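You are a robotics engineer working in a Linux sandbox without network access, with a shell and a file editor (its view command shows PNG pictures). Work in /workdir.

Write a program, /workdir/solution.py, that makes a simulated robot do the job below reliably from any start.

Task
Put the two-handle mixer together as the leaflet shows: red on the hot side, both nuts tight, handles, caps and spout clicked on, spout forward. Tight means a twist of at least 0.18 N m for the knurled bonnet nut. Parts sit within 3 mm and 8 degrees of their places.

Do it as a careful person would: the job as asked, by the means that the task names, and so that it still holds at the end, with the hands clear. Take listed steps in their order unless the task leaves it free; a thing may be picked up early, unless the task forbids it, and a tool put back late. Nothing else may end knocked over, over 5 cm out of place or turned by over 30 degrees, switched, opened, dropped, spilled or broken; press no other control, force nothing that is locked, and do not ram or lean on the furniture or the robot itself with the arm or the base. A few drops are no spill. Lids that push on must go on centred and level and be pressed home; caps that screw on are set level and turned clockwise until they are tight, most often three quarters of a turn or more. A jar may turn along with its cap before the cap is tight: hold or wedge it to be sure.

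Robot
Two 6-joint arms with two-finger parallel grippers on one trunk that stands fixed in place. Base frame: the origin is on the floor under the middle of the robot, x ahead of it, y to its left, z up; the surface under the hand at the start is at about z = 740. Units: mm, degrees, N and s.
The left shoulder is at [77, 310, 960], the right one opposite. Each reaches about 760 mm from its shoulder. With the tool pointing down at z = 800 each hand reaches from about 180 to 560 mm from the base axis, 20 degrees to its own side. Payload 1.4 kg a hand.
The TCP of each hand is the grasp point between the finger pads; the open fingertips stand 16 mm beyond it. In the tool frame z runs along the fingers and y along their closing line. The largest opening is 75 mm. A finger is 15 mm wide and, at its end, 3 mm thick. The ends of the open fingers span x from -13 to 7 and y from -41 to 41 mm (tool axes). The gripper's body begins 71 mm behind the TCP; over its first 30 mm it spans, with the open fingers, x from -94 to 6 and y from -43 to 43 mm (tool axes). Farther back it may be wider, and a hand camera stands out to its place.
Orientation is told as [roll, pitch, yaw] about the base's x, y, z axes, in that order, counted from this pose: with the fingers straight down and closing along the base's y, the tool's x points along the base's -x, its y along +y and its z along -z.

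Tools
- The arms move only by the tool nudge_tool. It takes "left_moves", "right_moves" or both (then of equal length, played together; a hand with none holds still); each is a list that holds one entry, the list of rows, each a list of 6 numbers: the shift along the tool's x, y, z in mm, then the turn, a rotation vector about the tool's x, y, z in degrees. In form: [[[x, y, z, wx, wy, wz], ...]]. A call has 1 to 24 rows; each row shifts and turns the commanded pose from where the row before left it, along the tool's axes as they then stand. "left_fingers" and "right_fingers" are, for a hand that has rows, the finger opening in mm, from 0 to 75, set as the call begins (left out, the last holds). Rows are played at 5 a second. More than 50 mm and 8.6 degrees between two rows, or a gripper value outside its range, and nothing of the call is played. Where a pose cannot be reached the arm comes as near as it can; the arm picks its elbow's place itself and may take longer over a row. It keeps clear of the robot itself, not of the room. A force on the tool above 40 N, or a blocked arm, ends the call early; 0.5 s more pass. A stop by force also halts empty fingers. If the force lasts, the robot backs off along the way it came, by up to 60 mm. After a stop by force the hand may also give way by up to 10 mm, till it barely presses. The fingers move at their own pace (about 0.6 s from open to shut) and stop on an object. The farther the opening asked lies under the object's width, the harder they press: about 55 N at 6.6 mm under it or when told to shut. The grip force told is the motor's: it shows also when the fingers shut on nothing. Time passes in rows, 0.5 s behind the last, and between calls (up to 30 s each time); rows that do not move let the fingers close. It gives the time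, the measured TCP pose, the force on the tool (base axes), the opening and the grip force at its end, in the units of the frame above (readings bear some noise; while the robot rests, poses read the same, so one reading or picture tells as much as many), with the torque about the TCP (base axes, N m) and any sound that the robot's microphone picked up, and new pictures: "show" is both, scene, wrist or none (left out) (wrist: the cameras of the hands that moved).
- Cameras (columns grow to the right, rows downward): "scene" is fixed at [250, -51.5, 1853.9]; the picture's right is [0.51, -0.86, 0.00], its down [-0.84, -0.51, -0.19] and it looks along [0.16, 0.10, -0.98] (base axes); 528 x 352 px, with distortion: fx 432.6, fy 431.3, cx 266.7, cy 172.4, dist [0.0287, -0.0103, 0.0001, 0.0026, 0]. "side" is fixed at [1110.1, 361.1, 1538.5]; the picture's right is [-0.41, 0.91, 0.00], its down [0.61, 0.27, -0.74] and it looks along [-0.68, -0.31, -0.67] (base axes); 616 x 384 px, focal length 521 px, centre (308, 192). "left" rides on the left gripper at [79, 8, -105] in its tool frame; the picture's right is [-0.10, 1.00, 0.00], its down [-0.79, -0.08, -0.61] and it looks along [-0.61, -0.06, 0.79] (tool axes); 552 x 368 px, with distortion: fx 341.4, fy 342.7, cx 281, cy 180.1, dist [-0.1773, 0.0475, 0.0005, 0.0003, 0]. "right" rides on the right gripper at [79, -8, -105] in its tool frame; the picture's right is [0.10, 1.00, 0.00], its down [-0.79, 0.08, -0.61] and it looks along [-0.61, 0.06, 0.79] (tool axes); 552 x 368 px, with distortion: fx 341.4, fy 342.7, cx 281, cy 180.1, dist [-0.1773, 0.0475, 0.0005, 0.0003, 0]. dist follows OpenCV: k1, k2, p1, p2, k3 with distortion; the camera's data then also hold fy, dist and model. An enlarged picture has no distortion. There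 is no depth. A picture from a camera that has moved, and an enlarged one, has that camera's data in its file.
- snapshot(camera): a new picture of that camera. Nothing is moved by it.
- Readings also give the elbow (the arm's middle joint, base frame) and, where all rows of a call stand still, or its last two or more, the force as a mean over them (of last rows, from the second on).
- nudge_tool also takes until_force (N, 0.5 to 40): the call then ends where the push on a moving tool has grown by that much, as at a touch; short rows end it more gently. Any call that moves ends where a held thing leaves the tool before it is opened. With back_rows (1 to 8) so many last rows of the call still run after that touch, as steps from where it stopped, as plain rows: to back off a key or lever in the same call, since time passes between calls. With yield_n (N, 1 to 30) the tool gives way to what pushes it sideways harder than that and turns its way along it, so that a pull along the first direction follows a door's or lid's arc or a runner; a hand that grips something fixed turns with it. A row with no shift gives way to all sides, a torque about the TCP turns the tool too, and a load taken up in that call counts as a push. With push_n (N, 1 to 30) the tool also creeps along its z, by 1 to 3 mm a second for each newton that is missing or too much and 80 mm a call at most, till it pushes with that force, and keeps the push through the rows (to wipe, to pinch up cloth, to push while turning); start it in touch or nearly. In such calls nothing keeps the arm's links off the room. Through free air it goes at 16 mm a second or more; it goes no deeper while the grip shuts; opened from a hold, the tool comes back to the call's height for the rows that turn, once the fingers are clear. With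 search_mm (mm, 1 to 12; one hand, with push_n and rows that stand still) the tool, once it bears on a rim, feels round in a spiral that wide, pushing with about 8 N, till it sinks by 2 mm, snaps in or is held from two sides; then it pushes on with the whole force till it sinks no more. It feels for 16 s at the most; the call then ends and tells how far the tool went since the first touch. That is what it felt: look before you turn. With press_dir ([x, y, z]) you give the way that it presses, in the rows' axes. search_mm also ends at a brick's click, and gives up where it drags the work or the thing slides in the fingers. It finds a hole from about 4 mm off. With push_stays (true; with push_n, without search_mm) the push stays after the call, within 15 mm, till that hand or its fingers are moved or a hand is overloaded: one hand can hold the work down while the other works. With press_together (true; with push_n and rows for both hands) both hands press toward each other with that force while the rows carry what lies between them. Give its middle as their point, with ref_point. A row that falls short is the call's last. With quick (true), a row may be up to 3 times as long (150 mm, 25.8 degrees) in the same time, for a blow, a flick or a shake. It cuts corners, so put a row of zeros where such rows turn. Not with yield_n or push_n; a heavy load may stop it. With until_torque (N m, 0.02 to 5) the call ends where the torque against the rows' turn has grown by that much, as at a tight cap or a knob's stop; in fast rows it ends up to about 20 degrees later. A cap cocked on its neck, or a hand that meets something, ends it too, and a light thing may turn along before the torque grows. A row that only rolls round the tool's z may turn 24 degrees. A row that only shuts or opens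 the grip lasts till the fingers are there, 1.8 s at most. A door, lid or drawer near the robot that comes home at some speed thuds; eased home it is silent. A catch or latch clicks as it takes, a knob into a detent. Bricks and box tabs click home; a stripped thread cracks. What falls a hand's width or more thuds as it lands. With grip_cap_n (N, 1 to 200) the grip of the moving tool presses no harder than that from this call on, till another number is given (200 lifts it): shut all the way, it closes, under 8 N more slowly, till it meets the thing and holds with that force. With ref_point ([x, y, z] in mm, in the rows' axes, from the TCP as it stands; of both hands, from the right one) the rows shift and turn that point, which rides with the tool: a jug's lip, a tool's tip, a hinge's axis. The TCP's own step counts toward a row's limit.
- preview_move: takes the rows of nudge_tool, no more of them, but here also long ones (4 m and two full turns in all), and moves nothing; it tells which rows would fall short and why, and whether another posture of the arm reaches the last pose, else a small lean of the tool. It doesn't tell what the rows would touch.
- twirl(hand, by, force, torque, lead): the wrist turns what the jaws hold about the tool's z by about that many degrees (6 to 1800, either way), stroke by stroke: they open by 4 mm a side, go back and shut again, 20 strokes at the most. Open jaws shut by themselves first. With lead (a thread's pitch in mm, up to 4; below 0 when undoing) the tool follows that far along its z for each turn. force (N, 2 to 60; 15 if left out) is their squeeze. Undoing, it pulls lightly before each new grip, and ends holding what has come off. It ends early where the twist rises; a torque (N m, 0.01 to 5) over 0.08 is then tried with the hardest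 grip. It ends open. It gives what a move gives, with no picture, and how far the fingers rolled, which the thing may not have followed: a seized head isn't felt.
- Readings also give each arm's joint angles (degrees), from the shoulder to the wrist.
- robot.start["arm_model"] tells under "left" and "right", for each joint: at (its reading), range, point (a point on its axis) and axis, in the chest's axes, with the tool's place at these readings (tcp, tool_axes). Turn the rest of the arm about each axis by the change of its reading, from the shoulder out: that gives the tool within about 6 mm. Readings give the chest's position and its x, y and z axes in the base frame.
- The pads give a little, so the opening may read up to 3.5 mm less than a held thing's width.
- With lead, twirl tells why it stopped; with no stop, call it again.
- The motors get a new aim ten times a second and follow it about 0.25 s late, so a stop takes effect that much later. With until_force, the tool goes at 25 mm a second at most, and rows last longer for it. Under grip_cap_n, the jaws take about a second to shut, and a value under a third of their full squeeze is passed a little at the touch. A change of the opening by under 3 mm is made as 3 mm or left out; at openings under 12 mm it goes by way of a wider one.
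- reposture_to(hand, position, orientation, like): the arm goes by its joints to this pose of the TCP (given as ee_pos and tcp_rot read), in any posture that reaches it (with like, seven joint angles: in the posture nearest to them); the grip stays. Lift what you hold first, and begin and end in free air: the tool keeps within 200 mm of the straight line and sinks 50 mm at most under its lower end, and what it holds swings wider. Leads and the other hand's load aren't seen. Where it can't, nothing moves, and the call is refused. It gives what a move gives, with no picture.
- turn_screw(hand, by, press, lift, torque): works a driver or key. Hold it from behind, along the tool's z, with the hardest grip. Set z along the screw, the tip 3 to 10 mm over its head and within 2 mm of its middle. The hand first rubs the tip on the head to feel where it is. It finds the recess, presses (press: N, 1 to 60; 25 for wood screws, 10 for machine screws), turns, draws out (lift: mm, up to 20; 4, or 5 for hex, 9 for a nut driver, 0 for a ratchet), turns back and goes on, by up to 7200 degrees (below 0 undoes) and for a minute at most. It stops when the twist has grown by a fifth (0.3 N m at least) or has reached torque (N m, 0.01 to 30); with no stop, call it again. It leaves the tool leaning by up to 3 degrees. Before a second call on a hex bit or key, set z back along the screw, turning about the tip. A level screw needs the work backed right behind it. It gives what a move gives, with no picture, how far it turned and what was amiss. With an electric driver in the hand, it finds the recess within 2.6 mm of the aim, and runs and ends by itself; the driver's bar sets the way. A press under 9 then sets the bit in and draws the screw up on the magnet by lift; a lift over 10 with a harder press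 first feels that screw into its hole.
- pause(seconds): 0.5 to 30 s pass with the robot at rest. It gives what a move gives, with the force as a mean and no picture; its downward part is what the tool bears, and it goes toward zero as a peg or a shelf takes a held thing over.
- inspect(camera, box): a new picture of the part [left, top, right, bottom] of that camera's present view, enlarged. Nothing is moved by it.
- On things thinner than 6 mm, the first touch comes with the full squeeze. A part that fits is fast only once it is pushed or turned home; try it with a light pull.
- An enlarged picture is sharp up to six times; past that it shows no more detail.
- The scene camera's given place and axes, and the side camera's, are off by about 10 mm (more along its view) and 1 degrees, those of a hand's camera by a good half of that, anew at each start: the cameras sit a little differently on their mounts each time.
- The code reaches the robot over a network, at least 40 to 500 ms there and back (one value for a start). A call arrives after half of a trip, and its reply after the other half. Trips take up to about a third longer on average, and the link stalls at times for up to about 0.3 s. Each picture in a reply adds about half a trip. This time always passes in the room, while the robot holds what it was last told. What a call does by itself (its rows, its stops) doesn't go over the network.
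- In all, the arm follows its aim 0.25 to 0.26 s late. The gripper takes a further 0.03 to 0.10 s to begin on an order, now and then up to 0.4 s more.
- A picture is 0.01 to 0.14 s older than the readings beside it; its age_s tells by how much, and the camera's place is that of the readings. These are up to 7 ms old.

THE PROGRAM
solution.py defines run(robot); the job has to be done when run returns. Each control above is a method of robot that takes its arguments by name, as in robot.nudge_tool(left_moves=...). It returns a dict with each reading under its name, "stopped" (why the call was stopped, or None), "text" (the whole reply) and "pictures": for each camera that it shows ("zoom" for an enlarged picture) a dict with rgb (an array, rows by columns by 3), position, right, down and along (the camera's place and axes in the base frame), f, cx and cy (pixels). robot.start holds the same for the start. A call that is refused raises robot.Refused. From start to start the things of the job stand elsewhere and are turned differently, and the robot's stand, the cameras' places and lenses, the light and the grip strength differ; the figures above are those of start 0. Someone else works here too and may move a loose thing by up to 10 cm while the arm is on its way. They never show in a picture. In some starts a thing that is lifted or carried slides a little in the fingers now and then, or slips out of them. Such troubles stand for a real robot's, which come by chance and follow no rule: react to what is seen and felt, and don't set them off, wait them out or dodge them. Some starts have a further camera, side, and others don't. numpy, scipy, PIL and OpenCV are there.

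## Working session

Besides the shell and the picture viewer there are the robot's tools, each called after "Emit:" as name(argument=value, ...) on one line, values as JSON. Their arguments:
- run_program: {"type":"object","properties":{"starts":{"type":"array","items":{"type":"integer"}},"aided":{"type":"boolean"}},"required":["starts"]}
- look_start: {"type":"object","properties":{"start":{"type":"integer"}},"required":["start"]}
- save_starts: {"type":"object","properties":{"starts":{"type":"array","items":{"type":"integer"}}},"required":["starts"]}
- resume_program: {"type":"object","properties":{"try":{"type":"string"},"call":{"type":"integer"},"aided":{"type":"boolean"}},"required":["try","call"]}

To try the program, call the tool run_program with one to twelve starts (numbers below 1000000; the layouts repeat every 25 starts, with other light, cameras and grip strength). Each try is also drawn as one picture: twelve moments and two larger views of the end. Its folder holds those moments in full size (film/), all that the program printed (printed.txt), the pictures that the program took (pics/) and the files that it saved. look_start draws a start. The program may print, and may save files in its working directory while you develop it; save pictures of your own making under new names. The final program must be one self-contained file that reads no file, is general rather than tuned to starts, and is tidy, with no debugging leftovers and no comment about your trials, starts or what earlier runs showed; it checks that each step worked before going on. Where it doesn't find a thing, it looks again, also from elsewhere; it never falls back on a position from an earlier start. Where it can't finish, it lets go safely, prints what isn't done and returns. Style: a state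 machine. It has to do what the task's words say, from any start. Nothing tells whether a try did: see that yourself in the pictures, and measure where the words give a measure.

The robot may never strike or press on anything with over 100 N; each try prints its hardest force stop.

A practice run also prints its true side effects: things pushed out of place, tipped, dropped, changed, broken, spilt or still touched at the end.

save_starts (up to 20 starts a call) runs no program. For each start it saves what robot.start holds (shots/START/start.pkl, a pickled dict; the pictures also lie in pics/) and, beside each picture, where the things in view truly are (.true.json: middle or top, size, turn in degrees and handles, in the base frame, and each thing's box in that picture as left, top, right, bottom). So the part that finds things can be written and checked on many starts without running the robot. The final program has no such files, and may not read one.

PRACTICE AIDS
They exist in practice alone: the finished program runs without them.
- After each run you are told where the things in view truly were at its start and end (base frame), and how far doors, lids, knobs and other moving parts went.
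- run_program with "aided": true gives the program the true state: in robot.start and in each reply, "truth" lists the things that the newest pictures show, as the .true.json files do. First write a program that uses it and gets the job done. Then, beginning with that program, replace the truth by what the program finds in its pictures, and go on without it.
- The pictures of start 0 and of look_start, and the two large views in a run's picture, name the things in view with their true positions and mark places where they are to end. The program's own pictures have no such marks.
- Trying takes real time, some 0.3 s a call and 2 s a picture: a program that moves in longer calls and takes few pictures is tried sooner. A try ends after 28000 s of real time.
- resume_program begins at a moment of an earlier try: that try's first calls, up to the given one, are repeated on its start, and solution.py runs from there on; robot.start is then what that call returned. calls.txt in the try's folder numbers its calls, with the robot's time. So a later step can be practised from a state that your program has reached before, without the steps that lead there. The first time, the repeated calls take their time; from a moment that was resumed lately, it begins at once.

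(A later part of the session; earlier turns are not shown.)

```bash
cd /workdir; cat src/f_bench.py src/g_survey.py
```

```text
# ---------------------------------------------------------------- the bench: looking and finding ways


class Trouble(Exception):
    """A step that did not work."""


TIP = np.array([0, 0, 16.0])
FIXTURES = (Shape().hull(box((700, -450, TABLE), (900, 450, TABLE + 260)))     # the leaflet,
            .hull(box((-100, -430, TABLE), (160, 430, 855)))                   # the robot's beam
            .hull(box((-100, -350, TABLE), (100, 350, 1000))))                 # and what stands on it


class Bench:
    """The arms, the things on the table, and how to look at them and move between them."""

    def __init__(self, robot):
        self.link, self.belief = Link(robot), Belief()
        self.arms = {name: Arm(self.link, self.belief, name) for name in SIDES}
        self.scene = Camera(self.link, self.belief, "scene", None, [10, 10, 15, 1, 1, 1])
        self.things = {}

    # looking

    def note(self, name, shape, T, sigmas, camera):
        """Enters a thing where a camera shows it: as sure as sigmas against that camera, and no surer in the room."""
        if name not in self.things:
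            self.things[name] = Thing(self.belief, name, shape, T, np.zeros(6))
        thing, seen = self.things[name], inverse(camera.T) @ T
        thing.put(None, T, about((0, 0, 0), [100, 100, *sigmas[2:]], T[:3, :3].T))
        sight, weight = unit(inverse(seen)[:3, 3]), np.zeros((6, 6))
        weight[:3, :3] = (np.eye(3) - np.outer(sight, sight)) / sigmas[0] ** 2
        self.belief.update(camera, thing, Fit(seen, weight, np.zeros(6), 1.0), np.zeros((6, 6)))
        return thing

    def blockers(self, picture, thing, T):
        """The things that may stand between a picture's camera and a thing."""
        back, found = inverse(picture.camera.T), []
        middle, radius = thing.shape.ball
        middle = apply(T, middle)
        for other in self.things.values():
            place = back @ other.T
            centre, size = other.shape.ball
            centre = apply(place, centre)
            along = np.clip(centre @ middle / (middle @ middle), 0, 1)
            if other is not thing and length(centre - along * middle) < size + radius:
                found.append((other.shape, place))
        return found + [(finger_shape(round(arm.gap, 1)), back @ arm.T) for arm in self.arms.values()]

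    def fit(self, picture, thing, least):
        """Fits a thing to a picture and learns from it. Gives the fit's score, or 0 if it is poor or far-fetched."""
        T, spread = self.belief.spread(picture.camera, thing)
        fit = locate(picture, thing.shape, T, 1.5 * spread + 0.09 * np.eye(6), self.blockers(picture, thing, T))
        doubt = fit.doubt(thing.shape, picture)
        if fit.score < least or self.belief.surprise(picture.camera, thing, fit, doubt) > 22:
            return 0.0
        self.belief.update(picture.camera, thing, fit, doubt)
        return fit.score

    def see(self, pictures, thing, loose=None, least=0.3):
        """Learns a thing's pose from pictures, and gives their mean score. With loose, it may have moved by so much."""
        before = self.belief.save()
        best = np.mean([self.fit(picture, thing, least) for picture in pictures]), self.belief.save()
        wanted = best[0] + 0.07 / len(pictures)
        for first in range(len(pictures) if loose is not None and wanted < 0.62 else 0):
            self.belief.restore(before)
            thing.loosen(loose)
            score = np.mean([self.fit(picture, thing, least) for picture in pictures[first:] + pictures[:first]])
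            if score > wanted:
                best, wanted = (score, self.belief.save()), score
        self.belief.restore(best[1])
        return best[0]

    def see_fingers(self, arm):
        """Learns how a hand's camera sits on its mount; where the fingers do not stand out, the hand goes elsewhere."""
        views = [(0, lean, 380) for lean in range(0, 40, 10)]
        elsewhere = (self.view(arm, np.array([350, y * arm.side, TABLE]), views, 75) for y in (400, 300, 200))
        for picture in filter(None, itertools.chain([arm.camera.picture()], elsewhere)):
            T, spread = self.belief.spread(arm.camera, arm)
            fit = locate(picture, finger_shape(arm.gap), T, spread + np.eye(6) * 0.05, count=8000)
            dbg('fingers', arm.name, fit.score, untwist(T @ inverse(fit.T)))
            if fit.score > 0.55:
                self.belief.update(arm.camera, arm, fit, np.eye(6) * 0.08**2)
                return
        raise Trouble(f"the {arm.name} camera does not show its fingers")

    # finding ways

    def clearance(self, arm, poses, gap=None, ignore=(), floor=True, load=None):
        """For each pose, how near the hand, and what it carries, would come to anything (30 at most)."""
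        hand = hand_shape(round(arm.gap if gap is None else gap), arm.side)
        corners = np.concatenate(hand.faces)
        if load is not None:
            corners = np.r_[corners, apply(load.local, load.shape.skin[::3])]
        low, high = corners.min(0) - 30, corners.max(0) + 30
        points = [thing.skin for thing in self.things.values() if thing not in ignore and thing.parent is not arm]
        if self.other(arm) not in ignore:
            points.append(apply(self.other(arm).T, hand_shape(75, -arm.side).skin[::3]))
        points = np.concatenate(points)
        least = []
        for T in poses:
            near, placed = apply(inverse(T), points), apply(T, corners)
            near = near[((near > low) & (near < high)).all(1)]
            gaps = [hand.distance(near), FIXTURES.distance(placed), placed[:, 2] - TABLE if floor else [], [30]]
            if load is not None:
                near = apply(inverse(load.local), near)
                middle, radius = load.shape.ball
                gaps.append(load.shape.distance(near[length(near - middle) < radius + 30]))
            least.append(np.concatenate(gaps).min())
        return np.array(least)

    def carried(self, arm):
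        return next((thing for thing in self.things.values() if thing.parent is arm), None)

    def route(self, arm, goal, gap=None):
        """The corners of a clear way to the goal that stays within reach, or None."""
        start, load, best = arm.T, self.carried(arm), (-np.inf, None)

        def raised(T, height):
            T = shift(z=max(height - T[2, 3], 0)) @ T
            for _ in range(30):
                if arm.room(T) > 8:
                    break
                T = shift(*(5 * unit(arm.linkage.foot[:2] - T[:2, 3]))) @ T
            return T

        ends = self.clearance(arm, [start, goal], gap, load=load)
        low = min(start[2, 3], goal[2, 3])
        for rise in (0, 25, 50, 80, 110, 150, 190, 230):
            first, last = (raised(T, low + rise) if rise and T[2, 3] < low + rise else T for T in (start, goal))
            corners = [first] * 2 * (first is not start) + arm.swing(first, last) + [last, goal] * (last is not goal)
            way = [T for a, b in zip([start] + corners, corners) for T in between(a, b, 10, 6)]
            from_ends = np.array([[length(untwist(inverse(T) @ end)) for end in (start, goal)] for T in way])
            wanted = np.minimum(18, (ends - 1 + 0.25 * from_ends).min(1))
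            reach = min(arm.room(T) for T in way[::2]) - min(4, arm.room(start) - 1)
            worth = min((self.clearance(arm, way, gap, load=load) - wanted).min(), 5 * reach)
            if worth > best[0]:
                best = worth, corners
            if worth >= 0:
                break
        return best[1] if best[0] > -10 else None

    def travel(self, arm, goal, fingers=None, **options):
        if arm.adrift and self.clearance(arm, [arm.T], load=self.carried(arm))[0] > 15:
            arm.anchor()
        arm.lag = np.zeros(6)
        corners = self.route(arm, goal, max(arm.gap, fingers or 0))
        if not corners:
            raise Trouble(f"the {arm.name} hand finds no clear way")
        reply = arm.move(*corners, fingers=fingers, **options)
        if reply["stopped"]:
            raise Trouble(f"the {arm.name} hand was stopped on its way")
        return reply

    def park(self, arm):
        home = pose(aim(20 * arm.side, 0), (240, 450 * arm.side, TABLE + 235))
        if length(arm.T[:3, 3] - home[:3, 3]) > 45:
            self.travel(arm, home, step=40)

    def park_both(self):
        for arm in sorted(self.arms.values(), key=lambda arm: -arm.T[2, 3]):
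            self.park(arm)

    def other(self, arm):
        return next(other for other in self.arms.values() if other is not arm)

    def watch(self, arm, points, ignore, yaws, leans):
        """Sets a free hand's camera to see some points past the things round them, from its own side; gives the picture."""
        target, choices = points.mean(0), []
        around = [(thing.shape, inverse(thing.T)) for thing in self.things.values() if thing not in ignore]
        sight = unit(self.other(arm).camera.T[:3, 3] - target)
        for yaw in np.array(yaws) * arm.side:
            for lean in leans:
                eye = apply(self.viewpoint(arm, target, yaw, lean, 400), arm.camera.local[:3, 3])
                hidden = sum(shape.hides(apply(back, points), apply(back, eye), -inset).mean() for shape, back in around for inset in (1, 6))
                cost = 30 * hidden + 10 * (unit(eye - target) @ sight) ** 2 + 0.1 * abs(yaw + 70 * arm.side) + 0.2 * abs(lean - leans[0])
                choices.append((cost, (yaw - arm.facing(target), lean, 400)))
        return self.view(arm, target, [choice for _, choice in sorted(choices)], 75)

    def viewpoint(self, arm, target, yaw, lean, distance, upward=0.17):
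        """The hand's pose from which its camera sees a point clear of the fingers, so far up from the picture's middle."""
        R, mount = aim(yaw, lean), arm.camera.local
        return pose(R, target - R @ apply(mount, distance * unit(np.array([0, -upward, 1]))))

    def view(self, arm, target, choices, fingers=None):
        """Goes to the first free viewpoint of the choices, whose yaws count from the arm's own; gives its picture."""
        for yaw, *others in choices:
            T = self.viewpoint(arm, target, arm.facing(target) + yaw, *others)
            if arm.room(T) > 12 and self.clearance(arm, [T], fingers)[0] > 25 and self.route(arm, T, fingers):
                return arm.camera.picture(self.travel(arm, T, fingers, step=35, rest=3, show="wrist"))
        return None

    def close_in(self, arm, thing, hold, gap):
        """Brings the open fingers round a thing; hold() gives their pose from what is known of it."""
        reply = self.travel(arm, hold() @ shift(z=-45), gap, rest=3, show="wrist")
        least = 0.2 if thing.name == "rod" else 0.3    # the thin rod mirrors what lies round it
        for back in (32, 14, 0):
            if back and not self.see([arm.camera.picture(reply)], thing, thing.slid(8), least):
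                raise Trouble(f"the {thing.name} is not where it was")
            T, reply = hold() @ shift(z=-back), None
            if arm.move(T, step=6, rest=1)["stopped"] or length(arm.settle(T, TIP, 1.3 + back / 20, 1.5 + back / 10, 4)) > 6:
                raise Trouble(f"the fingers do not get round the {thing.name}")

    def withdraw(self, arm):
        """Opens a hand a little and takes it straight out of whatever it is near."""
        if self.clearance(arm, [arm.T])[0] < 15:
            arm.lag = np.zeros(6)
            arm.move(arm.T, step=6, rest=3, fingers=arm.gap + 12)
            back = arm.T @ shift(z=-15)
            arm.move(back, back, shift(z=30) @ back, step=8)


# ---------------------------------------------------------------- finding things on the table

CORNER, EXTENT = np.array([140, -680]), np.array([560, 1240])
HUES = {"red": (358, 18, 0.45), "blue": (219, 20, 0.25), "green": (127, 32, 0.3), "teal": (180, 20, 0.4), "brass": (48, 13, 0.3)}
PAINTS = {"hot": "red", "cold": "blue"}

# From above: the height of a part's top face, the radii of its edges, and the colours between two radii.
LOOKS = {
    "handle": (31, [21.2], {"paint": (0, 6), "pale": (11, 19)}),
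    "bell": (49, [18.2, 6.6], {"pale": (8, 16)}),
    "nut": (17, [15.9, 6.5], {"black": (0, 5), "bright": (8, 14)}),
    "cartridge": (28, [11.4], {"brass": (6, 11), "paint": (0, 8)}),
    "cap": (15, [10.7], {"paint": (5, 9)}),
    "seat": (8, [8.1], {"black": (0, 7), "bright": (11, 15)}),
}


def ramp(value, zero, one):
    return np.clip((value - zero) / (one - zero), 0, 1)


class Plan:
    """What undistorted pictures show at some height, seen from above at one pixel a millimetre."""

    def __init__(self, pictures, height):
        image = np.full((*EXTENT, 3), 128, np.float32)
        for picture in pictures:
            T = inverse(picture.camera.T) @ shift(*CORNER, TABLE + height)
            lens = np.r_[np.c_[np.diag(picture.focal), picture.centre], [UP]]
            cv2.warpPerspective(picture.image, lens @ T[:3, [1, 0, 3]], image.shape[1::-1], image,
                                cv2.INTER_LINEAR | cv2.WARP_INVERSE_MAP, cv2.BORDER_TRANSPARENT)
        self.image, self.hsv = image, cv2.split(cv2.cvtColor(image / 255, cv2.COLOR_RGB2HSV))

    def colour(self, name, faded=False):
        hue, saturation, value = self.hsv
        if name == "black":
            return ramp(value, 0.4, 0.25) * ramp(saturation * value, 0.15, 0.08)
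        if name == "bright":
            return ramp(value, 0.2, 0.35)
        if name == "pale":
            return ramp(saturation, 0.3, 0.2) * ramp(value, 0.3, 0.4)
        if name == "paint":
            return self.colour("red") + self.colour("blue")
        middle, width, least = HUES[name]
        return (ramp(np.abs(wrap(hue - middle)), width, 0.6 * width) * ramp(value, 0.1, 0.2)
                * (saturation if faded else ramp(saturation, least, least + 0.1)))

    @staticmethod
    def share(colour, inner, outer):
        """For each pixel, how much of the band round it has the colour."""
        radius = np.hypot(*np.mgrid[-outer:outer + 1, -outer:outer + 1])
        band = (radius >= inner) & (radius <= outer)
        return cv2.filter2D(colour, -1, band / band.sum())

    def roundness(self, radius):
        """For each pixel, how well edges run round it at this radius."""
        y, x = np.mgrid[-24:25, -24:25]
        band, angle = np.exp(-((np.hypot(x, y) - radius) / 0.9) ** 2), 2 * np.arctan2(y, x)
        return sum(cv2.filter2D(self.grain[..., i], -1, wave(angle) * band / band.sum())
                   for i, wave in enumerate((np.cos, np.sin))).clip(0)

    @cached_property
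    def grain(self):
        return edge_grain(self.image)

    @staticmethod
    def peaks(score, least):
        """The best places of a score, each as (score, xy)."""
        spots = np.argwhere((score == cv2.dilate(score, np.ones((15, 15)))) & (score > least))
        return sorted(((score[tuple(spot)], CORNER + spot) for spot in spots), key=lambda peak: -peak[0])[:10]

    def parts(self, kind):
        """The places that are round like a part: each with its label, and with how well its colours agree, which glare may spoil."""
        _, radii, bands = LOOKS[kind]
        edges = np.prod([self.roundness(radius) for radius in radii], 0) ** (1 / len(radii))
        colours = np.sqrt(np.prod([ramp(self.share(self.colour(name), *band), 0, 0.7) for name, band in bands.items()], 0))
        redness = self.share(self.colour("red", True) - self.colour("blue", True), *bands.get("paint", (0, 0)))
        for _, place in self.peaks(edges * (1 + colours), 0.3):
            spot = tuple(place - CORNER)
            side = "hot" if redness[spot] + 0.002 * np.sign(place[1]) > 0 else "cold"
            dbg(None, kind, place, side, redness[spot], colours[spot], edges[spot])
            yield place, f"{side} {kind}" if "paint" in bands else kind, colours[spot]

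    def trays(self, colour):
        """Both ways that the tray of this colour may lie."""
        mask = cv2.morphologyEx((self.colour(colour) > 0.5).astype(np.uint8), cv2.MORPH_OPEN, np.ones((5, 5)))
        outlines = [each for each in cv2.findContours(mask, cv2.RETR_EXTERNAL, cv2.CHAIN_APPROX_SIMPLE)[0] if cv2.contourArea(each) > 20000]
        if not outlines:
            return []
        middle, size, angle = cv2.minAreaRect(max(outlines, key=cv2.contourArea)[..., ::-1].copy())
        return [flat(*(CORNER + middle), TABLE, angle + 90 * (size[0] > size[1]) + turn) for turn in (0, 180)]

    def bodies(self):
        """The poses of the body that a red and a blue patch, taken for its labels, would give."""
        reds, blues = (self.peaks(cv2.GaussianBlur(self.colour(colour), (0, 0), 12), 0.08) for colour in PAINTS.values())
        pairs = [(abs(length(blue - red) - 152), red, blue) for _, red in reds for _, blue in blues]
        return [flat(*(red + blue) / 2, TABLE, bearing(blue - red)) @ shift(y=42.7)
                for miss, red, blue in sorted(pairs, key=lambda pair: pair[0]) if miss < 20]


def kind_of(name):
    return name.split()[-1]


def try_pose(pictures, shape, T, errors):
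    """How well, and in what pose near T, a shape fits the one of a camera's pictures that shows it best."""
    camera = pictures[0].camera
    seen = inverse(camera.T) @ T
    picture = min(pictures, key=lambda picture: length(picture.project(apply(seen, shape.ball[0])) - picture.size / 2))
    fit = locate(picture, shape, seen, errors, count=300)
    return fit.score, camera.T @ fit.T


class Surveyor:
    """Finds the body, the trays and the parts that stand where they can be taken."""

    def __init__(self, bench):
        self.bench, self.things, self.pictures = bench, bench.things, []
        self.before = {}         # for each part, the last pictures in which it stood undisturbed
        self.doubtful = set()    # the parts that have moved since, and may no longer stand upright

    def tiles(self):
        """Enlarged pictures that cover the scene camera's view."""
        camera = self.bench.scene
        size = camera.first.size // 4
        return [camera.enlarged(size * cell - 2, size + 4) for cell in np.ndindex(4, 4)]

    def looks(self):
        """Pictures of the table: first the scene camera's, then the free hands', one region after another."""
        bench = self.bench
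        yield self.pictures
        for arm in bench.arms.values():
            for x, y in [] if bench.carried(arm) else [(480, 0), (330, 0), (480, 250), (330, 250), (330, 480)]:
                bench.park(bench.other(arm))
                views = [(yaw * arm.side, lean, 380) for lean in range(-10, 40, 10) for yaw in (0, -40, 40)]
                if bench.view(arm, np.array([x, y * arm.side, TABLE]), views, 75):
                    yield [arm.camera.enlarged((0, 0), arm.camera.first.size)]

    def find_body(self):
        bench, body = self.bench, self.things.get("body")
        if body and bench.see([bench.scene.close_up(body.skin, 4)], body, body.slid(8)):
            return True
        for pictures in self.looks():
            camera = pictures[0].camera
            for T in Plan(pictures, 37.6).bodies()[:3]:
                body = bench.note("body", BODY, T, [3, 3, 0, 0, 0, 3], camera)
                if bench.see([camera.close_up(body.skin, 4)], body):
                    return True
        return False

    def footing(self, place, radius):
        """How high a part stands at a place, and how far that may be off in height and tilt."""
        for height, size in ((49.5, (105, 30)), (35.5, (125, 55))):
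            if (np.abs(apply(inverse(self.things["body"].T), (*place, TABLE))[:2]) < size).all():
                return TABLE + height, [4, 9, 9]
        for colour in SOCKETS.keys() & self.things.keys():
            inside = ((108, 118) - np.abs(apply(inverse(self.things[colour].T), (*place, TABLE))[:2])).min()
            if abs(inside) < radius + 3:
                return TABLE + TRAY_FLOOR * (inside > 0), [2.5, 9, 9]
            if inside > 0:
                return TABLE + TRAY_FLOOR, [0.3, 1, 1]
        return TABLE, [0.3, 1, 1]

    def upright(self, kind, place):
        """The pose of a part that stands at a place, and how far it may be off."""
        height, sigmas = self.footing(place, LOOKS[kind][1][0])
        return flat(*place, height), [1.5, 1.5, *sigmas, 3]

    def standing_parts(self, pictures, names):
        """The places beside the body where the named parts may stand, by kind and colour, the likeliest first."""
        peaks, taken, found = [], [], defaultdict(list)
        sockets = [(apply(self.things[colour].T, (*at, 0))[:2], 2) for colour in SOCKETS.keys() & self.things.keys() for at in SOCKETS[colour].values()]
        for kind in LOOKS.keys() & map(kind_of, names):
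            (height, radii, _), fits = LOOKS[kind], []
            for place, label, colours in Plan(pictures, height + 2).parts(kind):
                T = self.upright(kind, place)[0]
                if place[0] > 165 and T[2, 3] < TABLE + 10:
                    fits.append((try_pose(pictures, SHAPES[kind], T, np.diag([2, 2, 1, 1, 1, 1]))[0] + 0.12 * colours, place, label))
            fits.sort(key=lambda fit: -fit[0])
            dbg(None, '   ', kind, [(round(s, 2), p.tolist(), l) for s, p, l in fits])
            peaks += [(score - 0.2 * (rank > 1), place, radii[0], label) for rank, (score, place, label) in enumerate(fits) if score > 0.4]
        for _, place, radius, label in sorted(peaks, key=lambda peak: -peak[0]):
            others = taken + sockets * (kind_of(label) != "cartridge")
            if all(length(place - other) > size + radius - 4 for other, size in others):
                found[label].append(place)
                taken.append((place, radius))
        return dict(found)

    def find_trays(self, found):
        plan, cartridges = Plan(self.pictures, 9), found.get("hot cartridge", []) + found.get("cold cartridge", [])
        for colour, sockets in SOCKETS.items():
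            socket, poses = (*next(iter(sockets.values())), 0), plan.trays(colour)
            if colour in self.things:
                poses = [T for T in poses if T[:3, 0] @ self.things[colour].T[:3, 0] > 0]
            if poses:
                T = min(poses, key=lambda T: min([length(apply(T, socket)[:2] - place) for place in cartridges] + [30 - T[0, 1]]))
                self.bench.note(colour, tray_shape(colour), T, [2, 2, 0, 0, 0, 1], self.bench.scene)

    def allot(self, found, names):
        """Gives each part its place: the old one if that is still taken, else one of the likeliest; the hot ones get the left ones."""
        places = {}
        for label, spots in found.items():
            wanting = [name for name in names if label in (name, kind_of(name))]
            for name in (self.things.keys() & wanting) - self.doubtful:
                places.update({name: spot for spot in spots if length(spot - self.things[name].T[:2, 3]) < 8})
            wanting = [name for name in wanting if name not in places]
            spots = [spot for spot in spots if all(spot is not place for place in places.values())][:len(wanting)]
            if len(spots) == 1 and spots[0][1] < 0:
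                wanting.reverse()
            places.update(zip(wanting, sorted(spots, key=lambda spot: -spot[1])))
            self.doubtful |= self.before.keys() & wanting
        return places

    def find_parts(self, found, names):
        """Enters the named parts that stand in the pictures or that a tray should hold, and gives their names."""
        places = self.allot(found, names)
        for name, place in places.items():
            self.bench.note(name, SHAPES[kind_of(name)], *self.upright(kind_of(name), place), self.bench.scene)
        for colour in sorted(SOCKETS.keys() & self.things.keys()):
            for name in sorted((SOCKETS[colour].keys() & names) - places.keys()):
                places[name] = self.things[colour].T @ shift(*SOCKETS[colour][name], TRAY_FLOOR)
                self.bench.note(name, SHAPES[kind_of(name)], places[name], [2, 2, 1, 2, 2, 4], self.bench.scene)
                if kind_of(name) in LOOKS:    # it ought to have shown
                    self.doubtful.add(name)
        return set(places)

    def survey(self, names):
        """Looks over the whole table for the body and the named parts; forgets those that it does not find."""
        self.bench.park_both()
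        self.pictures = self.tiles()
        if not self.find_body():
            raise Trouble("the body is not to be seen")
        found = self.standing_parts(self.pictures, names)
        self.find_trays(found)
        seen = self.find_parts(found, names)
        dbg('body', Hauler(self.bench).place.round(1), {k: [p.tolist() for p in v] for k, v in found.items()}, 'missing', set(names) - seen, 'doubtful', self.doubtful & set(names))
        self.before.update(dict.fromkeys(seen - self.doubtful, self.pictures))
        for name in set(names) - seen:
            self.things.pop(name, None)
            self.doubtful.add(name)

    def brightness(self, well):
        """How bright the middle of a well looks to a hand's camera that is nearly straight above it."""
        bench, body = self.bench, self.things["body"]
        mouth, rings = apply(body.T, (*well, 86)), np.array([circle(1.5, height, well) for height in (78, 82, 86, 90)])
        views = [(yaw, lean, distance, 0.42) for lean in range(-5, 16, 5) for distance in (220, 190) for yaw in (0, -30, 30)]
        for arm in sorted(bench.arms.values(), key=lambda arm: -arm.side * mouth[1]):
            bench.park(bench.other(arm))
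            picture = bench.view(arm, mouth, views, 75)
            if picture and bench.see([picture], body, body.slid(8)):
                spots = apply(inverse(arm.camera.T) @ body.T, np.concatenate(rings))
                bench.park(arm)
                if picture.shows(spots).all():
                    levels = sample(picture.image, picture.project(spots).reshape(len(rings), -1, 2)).max(2)
                    dbg('well', well, np.median(levels, 1).round(), np.median(levels, 1).min())
                    return np.median(levels, 1).min()
        raise Trouble("a well is not to be seen")
```

```bash
cd /workdir; cat src/gs_search.py src/h_body.py src/j_job.py
```

```text
# ---------------------------------------------------------------- finding a part that has fallen

# The tilts at which each kind of part comes to rest.
RESTS = {"seat": [0, 90], "cartridge": [0, 84], "nut": [0, 90, 180], "bell": [0, 95, 180], "handle": [0, 40, 86, 180],
         "cap": [0, 62, 90, 180], "spout": [90], "rod": [88]}


class Searcher:
    """Finds a part that may lie any way up, on the table or on the mixer."""

    def __init__(self, surveyor, name, near):
        self.surveyor, self.bench, self.name, self.near = surveyor, surveyor.bench, name, near[:2]
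        self.kind, self.shape = kind_of(name), SHAPES[kind_of(name)]
        self.standing = [self.bench.things.pop(name).T] if name in self.bench.things else []
        self.level = min(self.shape.ball[0][2], 12) + 3

    def errors(self, T, size):
        return about(self.shape.ball[0], [size, size, 3, 8, 8, 8], T[:3, :3].T) + 0.05 * np.eye(6)

    def evidence(self, pictures):
        """A plan of where something stands out from its ground that is neither a known thing nor was there before."""
        plan, eye = Plan(pictures, self.level).image, pictures[0].camera.T[:3, 3]
        ground = cv2.resize(cv2.medianBlur(plan[::2, ::2].astype(np.uint8), 41), plan.shape[1::-1])
        changed = ramp(length(plan - Plan(self.surveyor.before.get(self.name, pictures), self.level).image), 20, 50)
        weight = (0.3 + 0.7 * changed) * cv2.erode((plan != 128).any(2).astype(np.uint8), np.ones((9, 9)))

        def shadow(*pieces):
            mask = np.zeros(EXTENT, np.uint8)
            for points in pieces:
                spots = eye + (points - eye) * (TABLE + self.level - eye[2]) / np.minimum(points[:, 2:] - eye[2], -20)
                cv2.fillConvexPoly(mask, cv2.convexHull((spots[:, :2] - CORNER)[:, ::-1].astype(np.int32)), 1)
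            return cv2.dilate(mask, np.ones((5, 5))) > 0

        for thing in self.bench.things.values():
            skin = thing.skin[thing.skin[:, 2] > TABLE + 10] if thing.name in SOCKETS else thing.skin
            weight *= np.where(shadow(skin), changed * (thing.name not in STEPS), 1)
        for arm in self.bench.arms.values():
            weight[shadow(*apply(arm.T, hand_shape(75, arm.side).faces[:-12]))] = 0
        return ramp(length(plan - ground), 25, 60) * weight

    def resting(self, R, place, eye):
        """The part's pose, turned by R, if its middle shows at a place of the plan."""
        spot, middle = np.r_[place, TABLE + self.level], self.shape.ball[0]
        rise = -((self.shape.skin - middle) @ R.T)[:, 2].min()
        for height in TABLE + np.array([49.5, 35.5, TRAY_FLOOR, 0]):
            there = eye + (spot - eye) * (height + rise - eye[2]) / (spot[2] - eye[2])
            if self.surveyor.footing(there[:2], 0)[0] >= height:
                return pose(R, there - R @ middle)

    def matches(self, pictures):
        """Where the part's shape, resting in some way, covers the evidence: (score, place, turn), the best first."""
        evidence = cv2.resize(self.evidence(pictures).astype(np.float32), None, fx=0.5, fy=0.5, interpolation=cv2.INTER_AREA)
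        grid = np.moveaxis(np.indices(evidence.shape), 0, -1) * 2 + CORNER
        far = np.min([length(grid - place) for place in [self.near] + [T[:2, 3] for T in self.standing]], 0)
        turns = [rot((0, 0, yaw)) @ rot((0, tip, 0)) @ rot((0, 0, spin)) for tip in RESTS[self.kind]
                 for yaw in range(0, 360, 15 if tip % 180 else 360) for spin in ((0, 180) if self.kind == "spout" else (0,))]
        found = []
        for R in turns:
            cover = np.zeros((91, 91), np.float32)
            cover[tuple(((self.shape.skin - self.shape.ball[0]) @ R[:2].T / 2).round().astype(int).T + 45)] = 1
            cover = cv2.morphologyEx(cover, cv2.MORPH_CLOSE, np.ones((3, 3)))
            rim = cv2.dilate(cover, np.ones((7, 7))) - cover
            score = cv2.filter2D(evidence, -1, cover / cover.sum() - 0.5 * rim / rim.sum()) / (1 + (far / 400) ** 2) + 0.2 * (far < 15)
            found += [(value, 2 * place - CORNER, R) for value, place in Plan.peaks(score, 0.05)[:4]]
        return sorted(found, key=lambda match: -match[0])

    def guesses(self, pictures):
        """For each of the likeliest places, the poses that fit the pictures' edges there."""
        eye, groups = pictures[0].camera.T[:3, 3], []
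        for score, place, R in self.matches(pictures):
            group = next((group for group in groups if length(group[0][1] - place) < self.shape.ball[1] + 5), None)
            if group:
                group.append((score, place, R))
            else:
                groups.append([(score, place, R)])
        ranked = []
        for group in groups[:5]:
            turns = [(place, R) for _, place, R in group[:20]] + [(group[0][1], rot((0, tip, 0))) for tip in RESTS[self.kind] if tip % 180 == 0]
            fits = [try_pose(pictures, self.shape, T, self.errors(T, 5)) for T in (self.resting(R, place, eye) for place, R in turns)]
            poses = []
            for _, T in sorted(fits, key=lambda fit: -fit[0]):
                if all(length(T[:3, 2] - other[:3, 2]) > 0.4 or length(T[:3, 3] - other[:3, 3]) > 8 for other in poses):
                    poses.append(T)
            poses = poses[:7] + [T for T in poses[7:] if abs(T[2, 2]) > 0.95]
            ranked.append((max(fit[0] for fit in fits) + 0.4 * group[0][0], poses))
            dbg('guess', group[0][1], '%.2f %.2f' % (group[0][0], max(fit[0] for fit in fits)), [round(tilt(T)) for T in poses])
        return [poses for _, poses in sorted(ranked, key=lambda entry: -entry[0])[:3]]

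    def examine(self, poses, least):
        """Looks at a place with all cameras; enters the part in the pose that fits best, if that scores least. Gives its score."""
        bench, belief = self.bench, self.bench.belief
        points = np.concatenate([apply(T, self.shape.skin) for T in poses])
        bench.park_both()
        pictures = [bench.scene.close_up(points)]
        core = apply(poses[0], self.shape.skin[::len(self.shape.skin) // 12])
        watchers = [arm for arm in bench.arms.values() if bench.watch(arm, core, (), range(-120, 61, 15), (10, 20, 0, 30))]
        pictures += [arm.camera.close_up(points, 25) for arm in watchers]
        part = bench.things[self.name] = Thing(belief, self.name, self.shape, poses[0], np.zeros(6))
        before, results = belief.save(), []
        for T in poses:
            part.put(None, T, self.errors(T, 3))
            results.append((bench.see(pictures, part, least=0.2), T, belief.save()))
            belief.restore(before)
        score, part.base, after = max(results, key=lambda result: result[0])
        dbg('examine', [(round(tilt(T)), round(s, 2)) for s, T, _ in results], part.base[:3, 3].round())
        if score >= least:
            belief.restore(after)
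        else:
            del bench.things[self.name]
        return score

    def find(self, on_site):
        """Tries the likely places one by one, the part's own place in the mixer among them."""
        things, tried = self.bench.things, []
        for name in self.surveyor.doubtful & things.keys():
            if kind_of(name) != self.kind and things[name].parent is None:
                del things[name]
        for pictures in self.surveyor.looks():
            places = self.guesses(pictures)
            if not tried:
                for T in self.standing:
                    there = next((poses for poses in places if length(poses[0][:2, 3] - T[:2, 3]) < 20), [])
                    places = [[T] + there] + [poses for poses in places if poses is not there]
                places.insert(0 if length(on_site[0][:2, 3] - self.near) < 20 else len(places), on_site)
            for poses in places:
                expected = any(T is poses[0] for T in self.standing)
                tried.append((self.examine(poses, 0.42 if expected else 0.5), poses))
                if self.name in things:
                    return True
            score, poses = max(tried, key=lambda entry: entry[0])
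            if score > 0.36 and self.name in self.surveyor.before and self.examine(poses, 0.33) >= 0.33:
                return True
        return False


# ---------------------------------------------------------------- drawing the body near

WORKPLACE = np.array([300.0, 0.0])
FACING = -90.0


def grasp_pose(T, height, yaw, lean):
    """The hand's pose that puts its fingertips on a thing's axis at some height."""
    R = aim(yaw, lean)
    return pose(R, apply(T, (0, 0, height)) - 16 * R[:, 2])


class Hauler:
    """Slides the heavy body over the table, round the loose parts, and turns it to face the robot."""

    def __init__(self, bench):
        self.bench, self.body = bench, bench.things["body"]

    @property
    def place(self):
        T = self.body.T
        return np.array([T[0, 3], T[1, 3], bearing(T[:3, 0])])

    @property
    def ready(self):
        x, y, yaw = self.place
        return 230 < x < 365 and abs(y) < 130 and abs(wrap(yaw - FACING)) < 15

    def crowding(self, places, yaw):
        """For each place, the cost of the body standing there."""
        points = np.concatenate([apply(thing.T, thing.shape.edges[::3, :3]) for thing in self.bench.things.values()
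                                 if thing is not self.body and thing.parent is None])
        points = points[points[:, 2] < TABLE + 40, :2]
        local = np.abs((points - places[:, None]) @ rot((0, 0, yaw))[:2, :2]) - (125, 56)
        gap = (length(local.clip(0)) + local.max(2).clip(None, 0)).min(1)
        return (30 - gap).clip(0) ** 2 / 20

    def plan(self):
        """The way to a place near the robot where there is room to turn, and the angle to turn by."""
        x, y, yaw = self.place
        xs, ys = np.arange(max(x, 340), 244, -10), y + np.arange(-250, 251, 10)
        cost, came = np.abs(ys - y) * 5, []
        turns = [wrap(FACING - yaw)] + ([wrap(FACING - yaw) - 360 * np.sign(wrap(FACING - yaw))] if abs(wrap(FACING - yaw)) > 150 else [])
        best = (np.inf,)
        for row, at in enumerate(xs):
            places = np.c_[np.full(len(ys), at), ys]
            steps = cost + 0.01 * (ys[:, None] - ys) ** 2 + 1e6 * (np.abs(ys[:, None] - ys) > 21)
            came.append(steps.argmin(1))
            cost = steps.min(1) + self.crowding(places, yaw)
            for turn in turns if at < 341 else []:
                sweep = np.max([self.crowding(places, yaw + u * turn) for u in np.linspace(0, 1, 10)], 0)
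                total = cost + 3 * sweep + 3 * self.crowding(places, FACING) + 0.02 * length(places - WORKPLACE) ** 2
                if total.min() < best[0]:
                    best = total.min(), row, total.argmin(), turn
        _, last, column, turn = best
        way = []
        for row in range(last, -1, -1):
            way.insert(0, (xs[row], ys[column], yaw))
            column = came[row][column]
        return np.array(way), turn

    def choose_hold(self, way, holds, height, gap):
        """The best of some (yaw, lean) for either hand to take the body along a way."""
        best, T = (-np.inf, None), self.body.T
        for arm in self.bench.arms.values():
            for yaw, lean in [] if self.bench.carried(arm) else holds:
                hold = grasp_pose(T, height, yaw, lean)
                along = [flat(x, y, TABLE, turned) @ inverse(T) @ hold for x, y, turned in (way[len(way) // 2], way[-1])]
                room = min(arm.room(each) for each in [hold, hold @ shift(z=-40)] + along)
                if room > 8 and FIXTURES.distance(apply(along[-1], hand_shape(gap, arm.side).skin[::9])).min() > 10:
                    clear = self.bench.clearance(arm, [hold, hold @ shift(z=-15)], gap).min()
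                    worth = 4 * min(clear, 5) + 0.3 * min(room, 30) - 0.2 * lean - 0.05 * abs(wrap(yaw - arm.facing(T[:3, 3])))
                    if worth > best[0] and clear > -4:
                        best = worth, (arm, inverse(T) @ hold)
        if best[1] is None:
            raise Trouble("the body is out of reach")
        return best[1]

    def slide(self, arm, way):
        """Takes the gripped body along a way, bearing some of its weight and pushing just as hard as its friction asks."""
        grip, push, stops = inverse(self.body.T) @ arm.T, np.array([0, 0, 5, 0, 0, 0.0]), 0
        for x, y, yaw in way:
            for _ in range(8):
                reply = arm.move(flat(x, y, TABLE, yaw) @ grip, push=push, point=self.body.T[:3, 3] + 30 * UP, step=12)
                behind = np.array([x, y, yaw]) - self.place
                behind[2] = wrap(behind[2])
                push[[0, 1, 5]] += (0.2, 0.2, 0.05) * behind
                stops += bool(reply["stopped"])
                dbg('slide', self.place.round(1), behind.round(1), push.round(2), self.body.T[2, 3].round(1), arm.value('contact_force'), arm.gap)
                if stops > 2 or arm.gap < 20 or length(push[:2]) > 20 or abs(push[5]) > 2.2:
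                    return
                if length(behind[:2]) < 7 and abs(behind[2]) < 5:
                    break

    def shove(self, way, holds, height, gap):
        bench, body = self.bench, self.body
        arm, grip = self.choose_hold(way, holds, height, gap)
        bench.park(bench.other(arm))
        bench.close_in(arm, body, lambda: body.T @ grip, gap)
        arm.stay(4, fingers=0, grip_cap_n=200)
        body.hand_over(arm, np.zeros(6))
        try:
            self.slide(arm, way)
        finally:
            x, y, yaw = self.place
            body.put(None, flat(x, y, TABLE, yaw), [4, 4, 0, 0, 0, 8])
        arm.move(arm.T, rest=2)
        arm.stay(3, fingers=gap)
        arm.move(arm.T @ shift(z=-60))

    def draw_near(self):
        way, turn = self.plan()
        self.shove(way, [(yaw, lean) for yaw in range(-120, 121, 10) for lean in range(0, 46, 8)], 58, 50)

    def square_up(self):
        way, turn = self.plan()
        turn /= math.ceil(abs(turn) / 100 + 1e-6)
        start, end = self.place, way[-1] + (0, 0, turn)
        way = np.linspace(start, end, math.ceil(max(abs(turn) / 6, length(end[:2] - start[:2]) / 10)) + 1)
        self.shove(way, [(start[2] + 180 * k, 0) for k in range(2)], 41, 75)


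# ---------------------------------------------------------------- the job

VIEWS = [(0, 10, 300), (-40, 10, 260), (35, 30, 260), (-25, 30, 230), (40, 5, 250), (0, 0, 240)]


class Job:
    """The state machine: each state does one thing, checks it, and gives the next state."""

    def __init__(self, robot):
        self.robot, self.bench = robot, Bench(robot)
        self.surveyor, self.todo, self.tries = Surveyor(self.bench), list(STEPS), Counter()
        self.fitter, self.studied, self.last_seen = None, None, np.r_[WORKPLACE, TABLE]
        self.uncalibrated = list(self.bench.arms.values())

    def run(self, state):
        while state:
            try:
                state = state()
            except (Trouble, self.robot.Refused) as trouble:
                print(f"Trouble: {trouble}.")
                state = self.recover
        print("Not done: " + ", ".join(self.todo) + "." if self.todo else "The mixer is put together.")

    def worn_out(self, what, limit):
        """Counts one more try of something in the present step."""
        self.tries[what] += 1
        return self.tries[what] > limit

    @property
    def carrying(self):
        return bool(self.fitter) and self.fitter.carrying

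    def calibrate(self):
        self.bench.see_fingers(self.uncalibrated[0])
        self.uncalibrated.pop(0)
        return self.survey

    def survey(self):
        if self.uncalibrated:
            return self.calibrate
        if not self.todo:
            self.bench.park_both()
            return None
        self.surveyor.survey(self.todo[1:] if self.carrying else self.todo)
        hauler = Hauler(self.bench)
        if not self.carrying and (self.studied is None or hauler.ready and length(hauler.place - self.studied) > 80):
            return self.study
        if not hauler.ready:
            return self.haul
        if self.carrying:
            return self.offer
        self.fitter = self.fitter or Fitter(self.surveyor, self.todo[0])
        return self.search if self.todo[0] in self.surveyor.doubtful else self.fetch

    def study(self):
        """Both hands look at the body from several sides, which shows the arms' errors."""
        bench, body = self.bench, self.bench.things["body"]
        for arm in bench.arms.values():
            bench.park(bench.other(arm))
            for yaw, lean, distance in VIEWS if self.studied is None else VIEWS[1:4]:
                choices = [(yaw * arm.side, more, distance) for more in range(lean, 50, 8)]
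                picture = bench.view(arm, apply(body.T, 50 * UP), choices, 75)
                if picture:
                    bench.see([picture], body, body.slid(5))
        self.studied = Hauler(bench).place
        return self.survey

    def haul(self):
        hauler = Hauler(self.bench)
        if self.worn_out("haul", 10):
            return self.give_up
        if hauler.place[0] > 365:
            hauler.draw_near()
        else:
            hauler.square_up()
        return self.survey

    def search(self):
        """Finds the part when it is not where it stood: moved, fallen, or already in the mixer."""
        fitter, kind = self.fitter, self.fitter.kind
        if fitter.sunk():
            return self.advance
        on_site = [fitter.target(height, fitter.turn) for height in np.linspace(kind.home, kind.entry, 8)]
        if not Searcher(self.surveyor, fitter.name, self.last_seen).find(on_site):
            if self.worn_out("search", 1):
                return self.give_up
            raise Trouble(f"the {fitter.name} is not to be seen")
        self.bench.park_both()
        if fitter.in_place:
            return self.advance
        return self.take_up if kind.fastening and fitter.sits(kind.rest + 3, 3.5, 8) else self.fetch

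    def fetch(self):
        bench, fitter = self.bench, self.fitter
        if fitter.name not in self.surveyor.doubtful:
            bench.see([bench.scene.close_up(fitter.part.skin)], fitter.part, fitter.part.slid(3))
        self.surveyor.doubtful.add(fitter.name)
        self.tries["offer"], fitter.fast = 0, not fitter.kind.fastening
        fitter.fetch()
        return self.offer if fitter.grasp.direct else self.set_down

    def set_down(self):
        """Stands the part on the table, to take it anew with a better grasp."""
        if self.worn_out("set down", 8):
            return self.give_up
        self.fitter.set_down()
        self.last_seen = self.fitter.part.T[:3, 3]
        return self.survey

    def offer(self):
        if not self.fitter.grasp.direct or self.worn_out("offer", 2 + 2 * (kind_of(self.fitter.name) in LONG)):
            return self.set_down
        self.fitter.offer()
        return self.insert

    def insert(self):
        self.fitter.insert()
        return self.check if self.fitter.askew else self.fasten

    def take_up(self):
        self.fitter.take_up()
        return self.fasten

    def fasten(self):
        self.fitter.fasten()
        return self.check

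    def check(self):
        if not self.fitter.inspect():
            raise Trouble(f"the {self.fitter.name} is not seen to be in its place")
        return self.advance

    def advance(self):
        """Notes the part as done."""
        if kind_of(self.fitter.name) == "seat":
            self.bench.things.pop(self.fitter.name, None)
        elif self.fitter.part.parent is None:
            self.fitter.mount()
        self.surveyor.before.pop(self.todo.pop(0), None)
        self.fitter, self.tries = None, Counter()
        return self.survey

    def recover(self):
        """Gets both hands into free air, keeping a part that is still held."""
        bench, fitter = self.bench, self.fitter
        if self.worn_out("trouble", 9):
            return self.give_up
        if fitter and fitter.part:
            self.last_seen = fitter.part.T[:3, 3]
            if fitter.carrying and not fitter.held:
                del bench.things[fitter.name]
        for arm in bench.arms.values():
            if bench.carried(arm):
                fitter.lift(max(fitter.kind.entry + 15 - fitter.height, 10) if fitter.sits(np.inf, 20, 45) else 20)
            else:
                bench.withdraw(arm)
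        return self.survey

    def give_up(self):
        """Puts down what is held and takes the hands away, as far as that can be done."""
        bench = self.bench
        actions = [self.fitter.set_down] if self.carrying and self.fitter.held else []
        for action in actions + [partial(bench.withdraw, arm) for arm in bench.arms.values()] + [bench.park_both]:
            with suppress(Trouble, self.robot.Refused):
                action()
        return None


def run(robot):
    job = Job(robot)
    job.run(job.survey)
```

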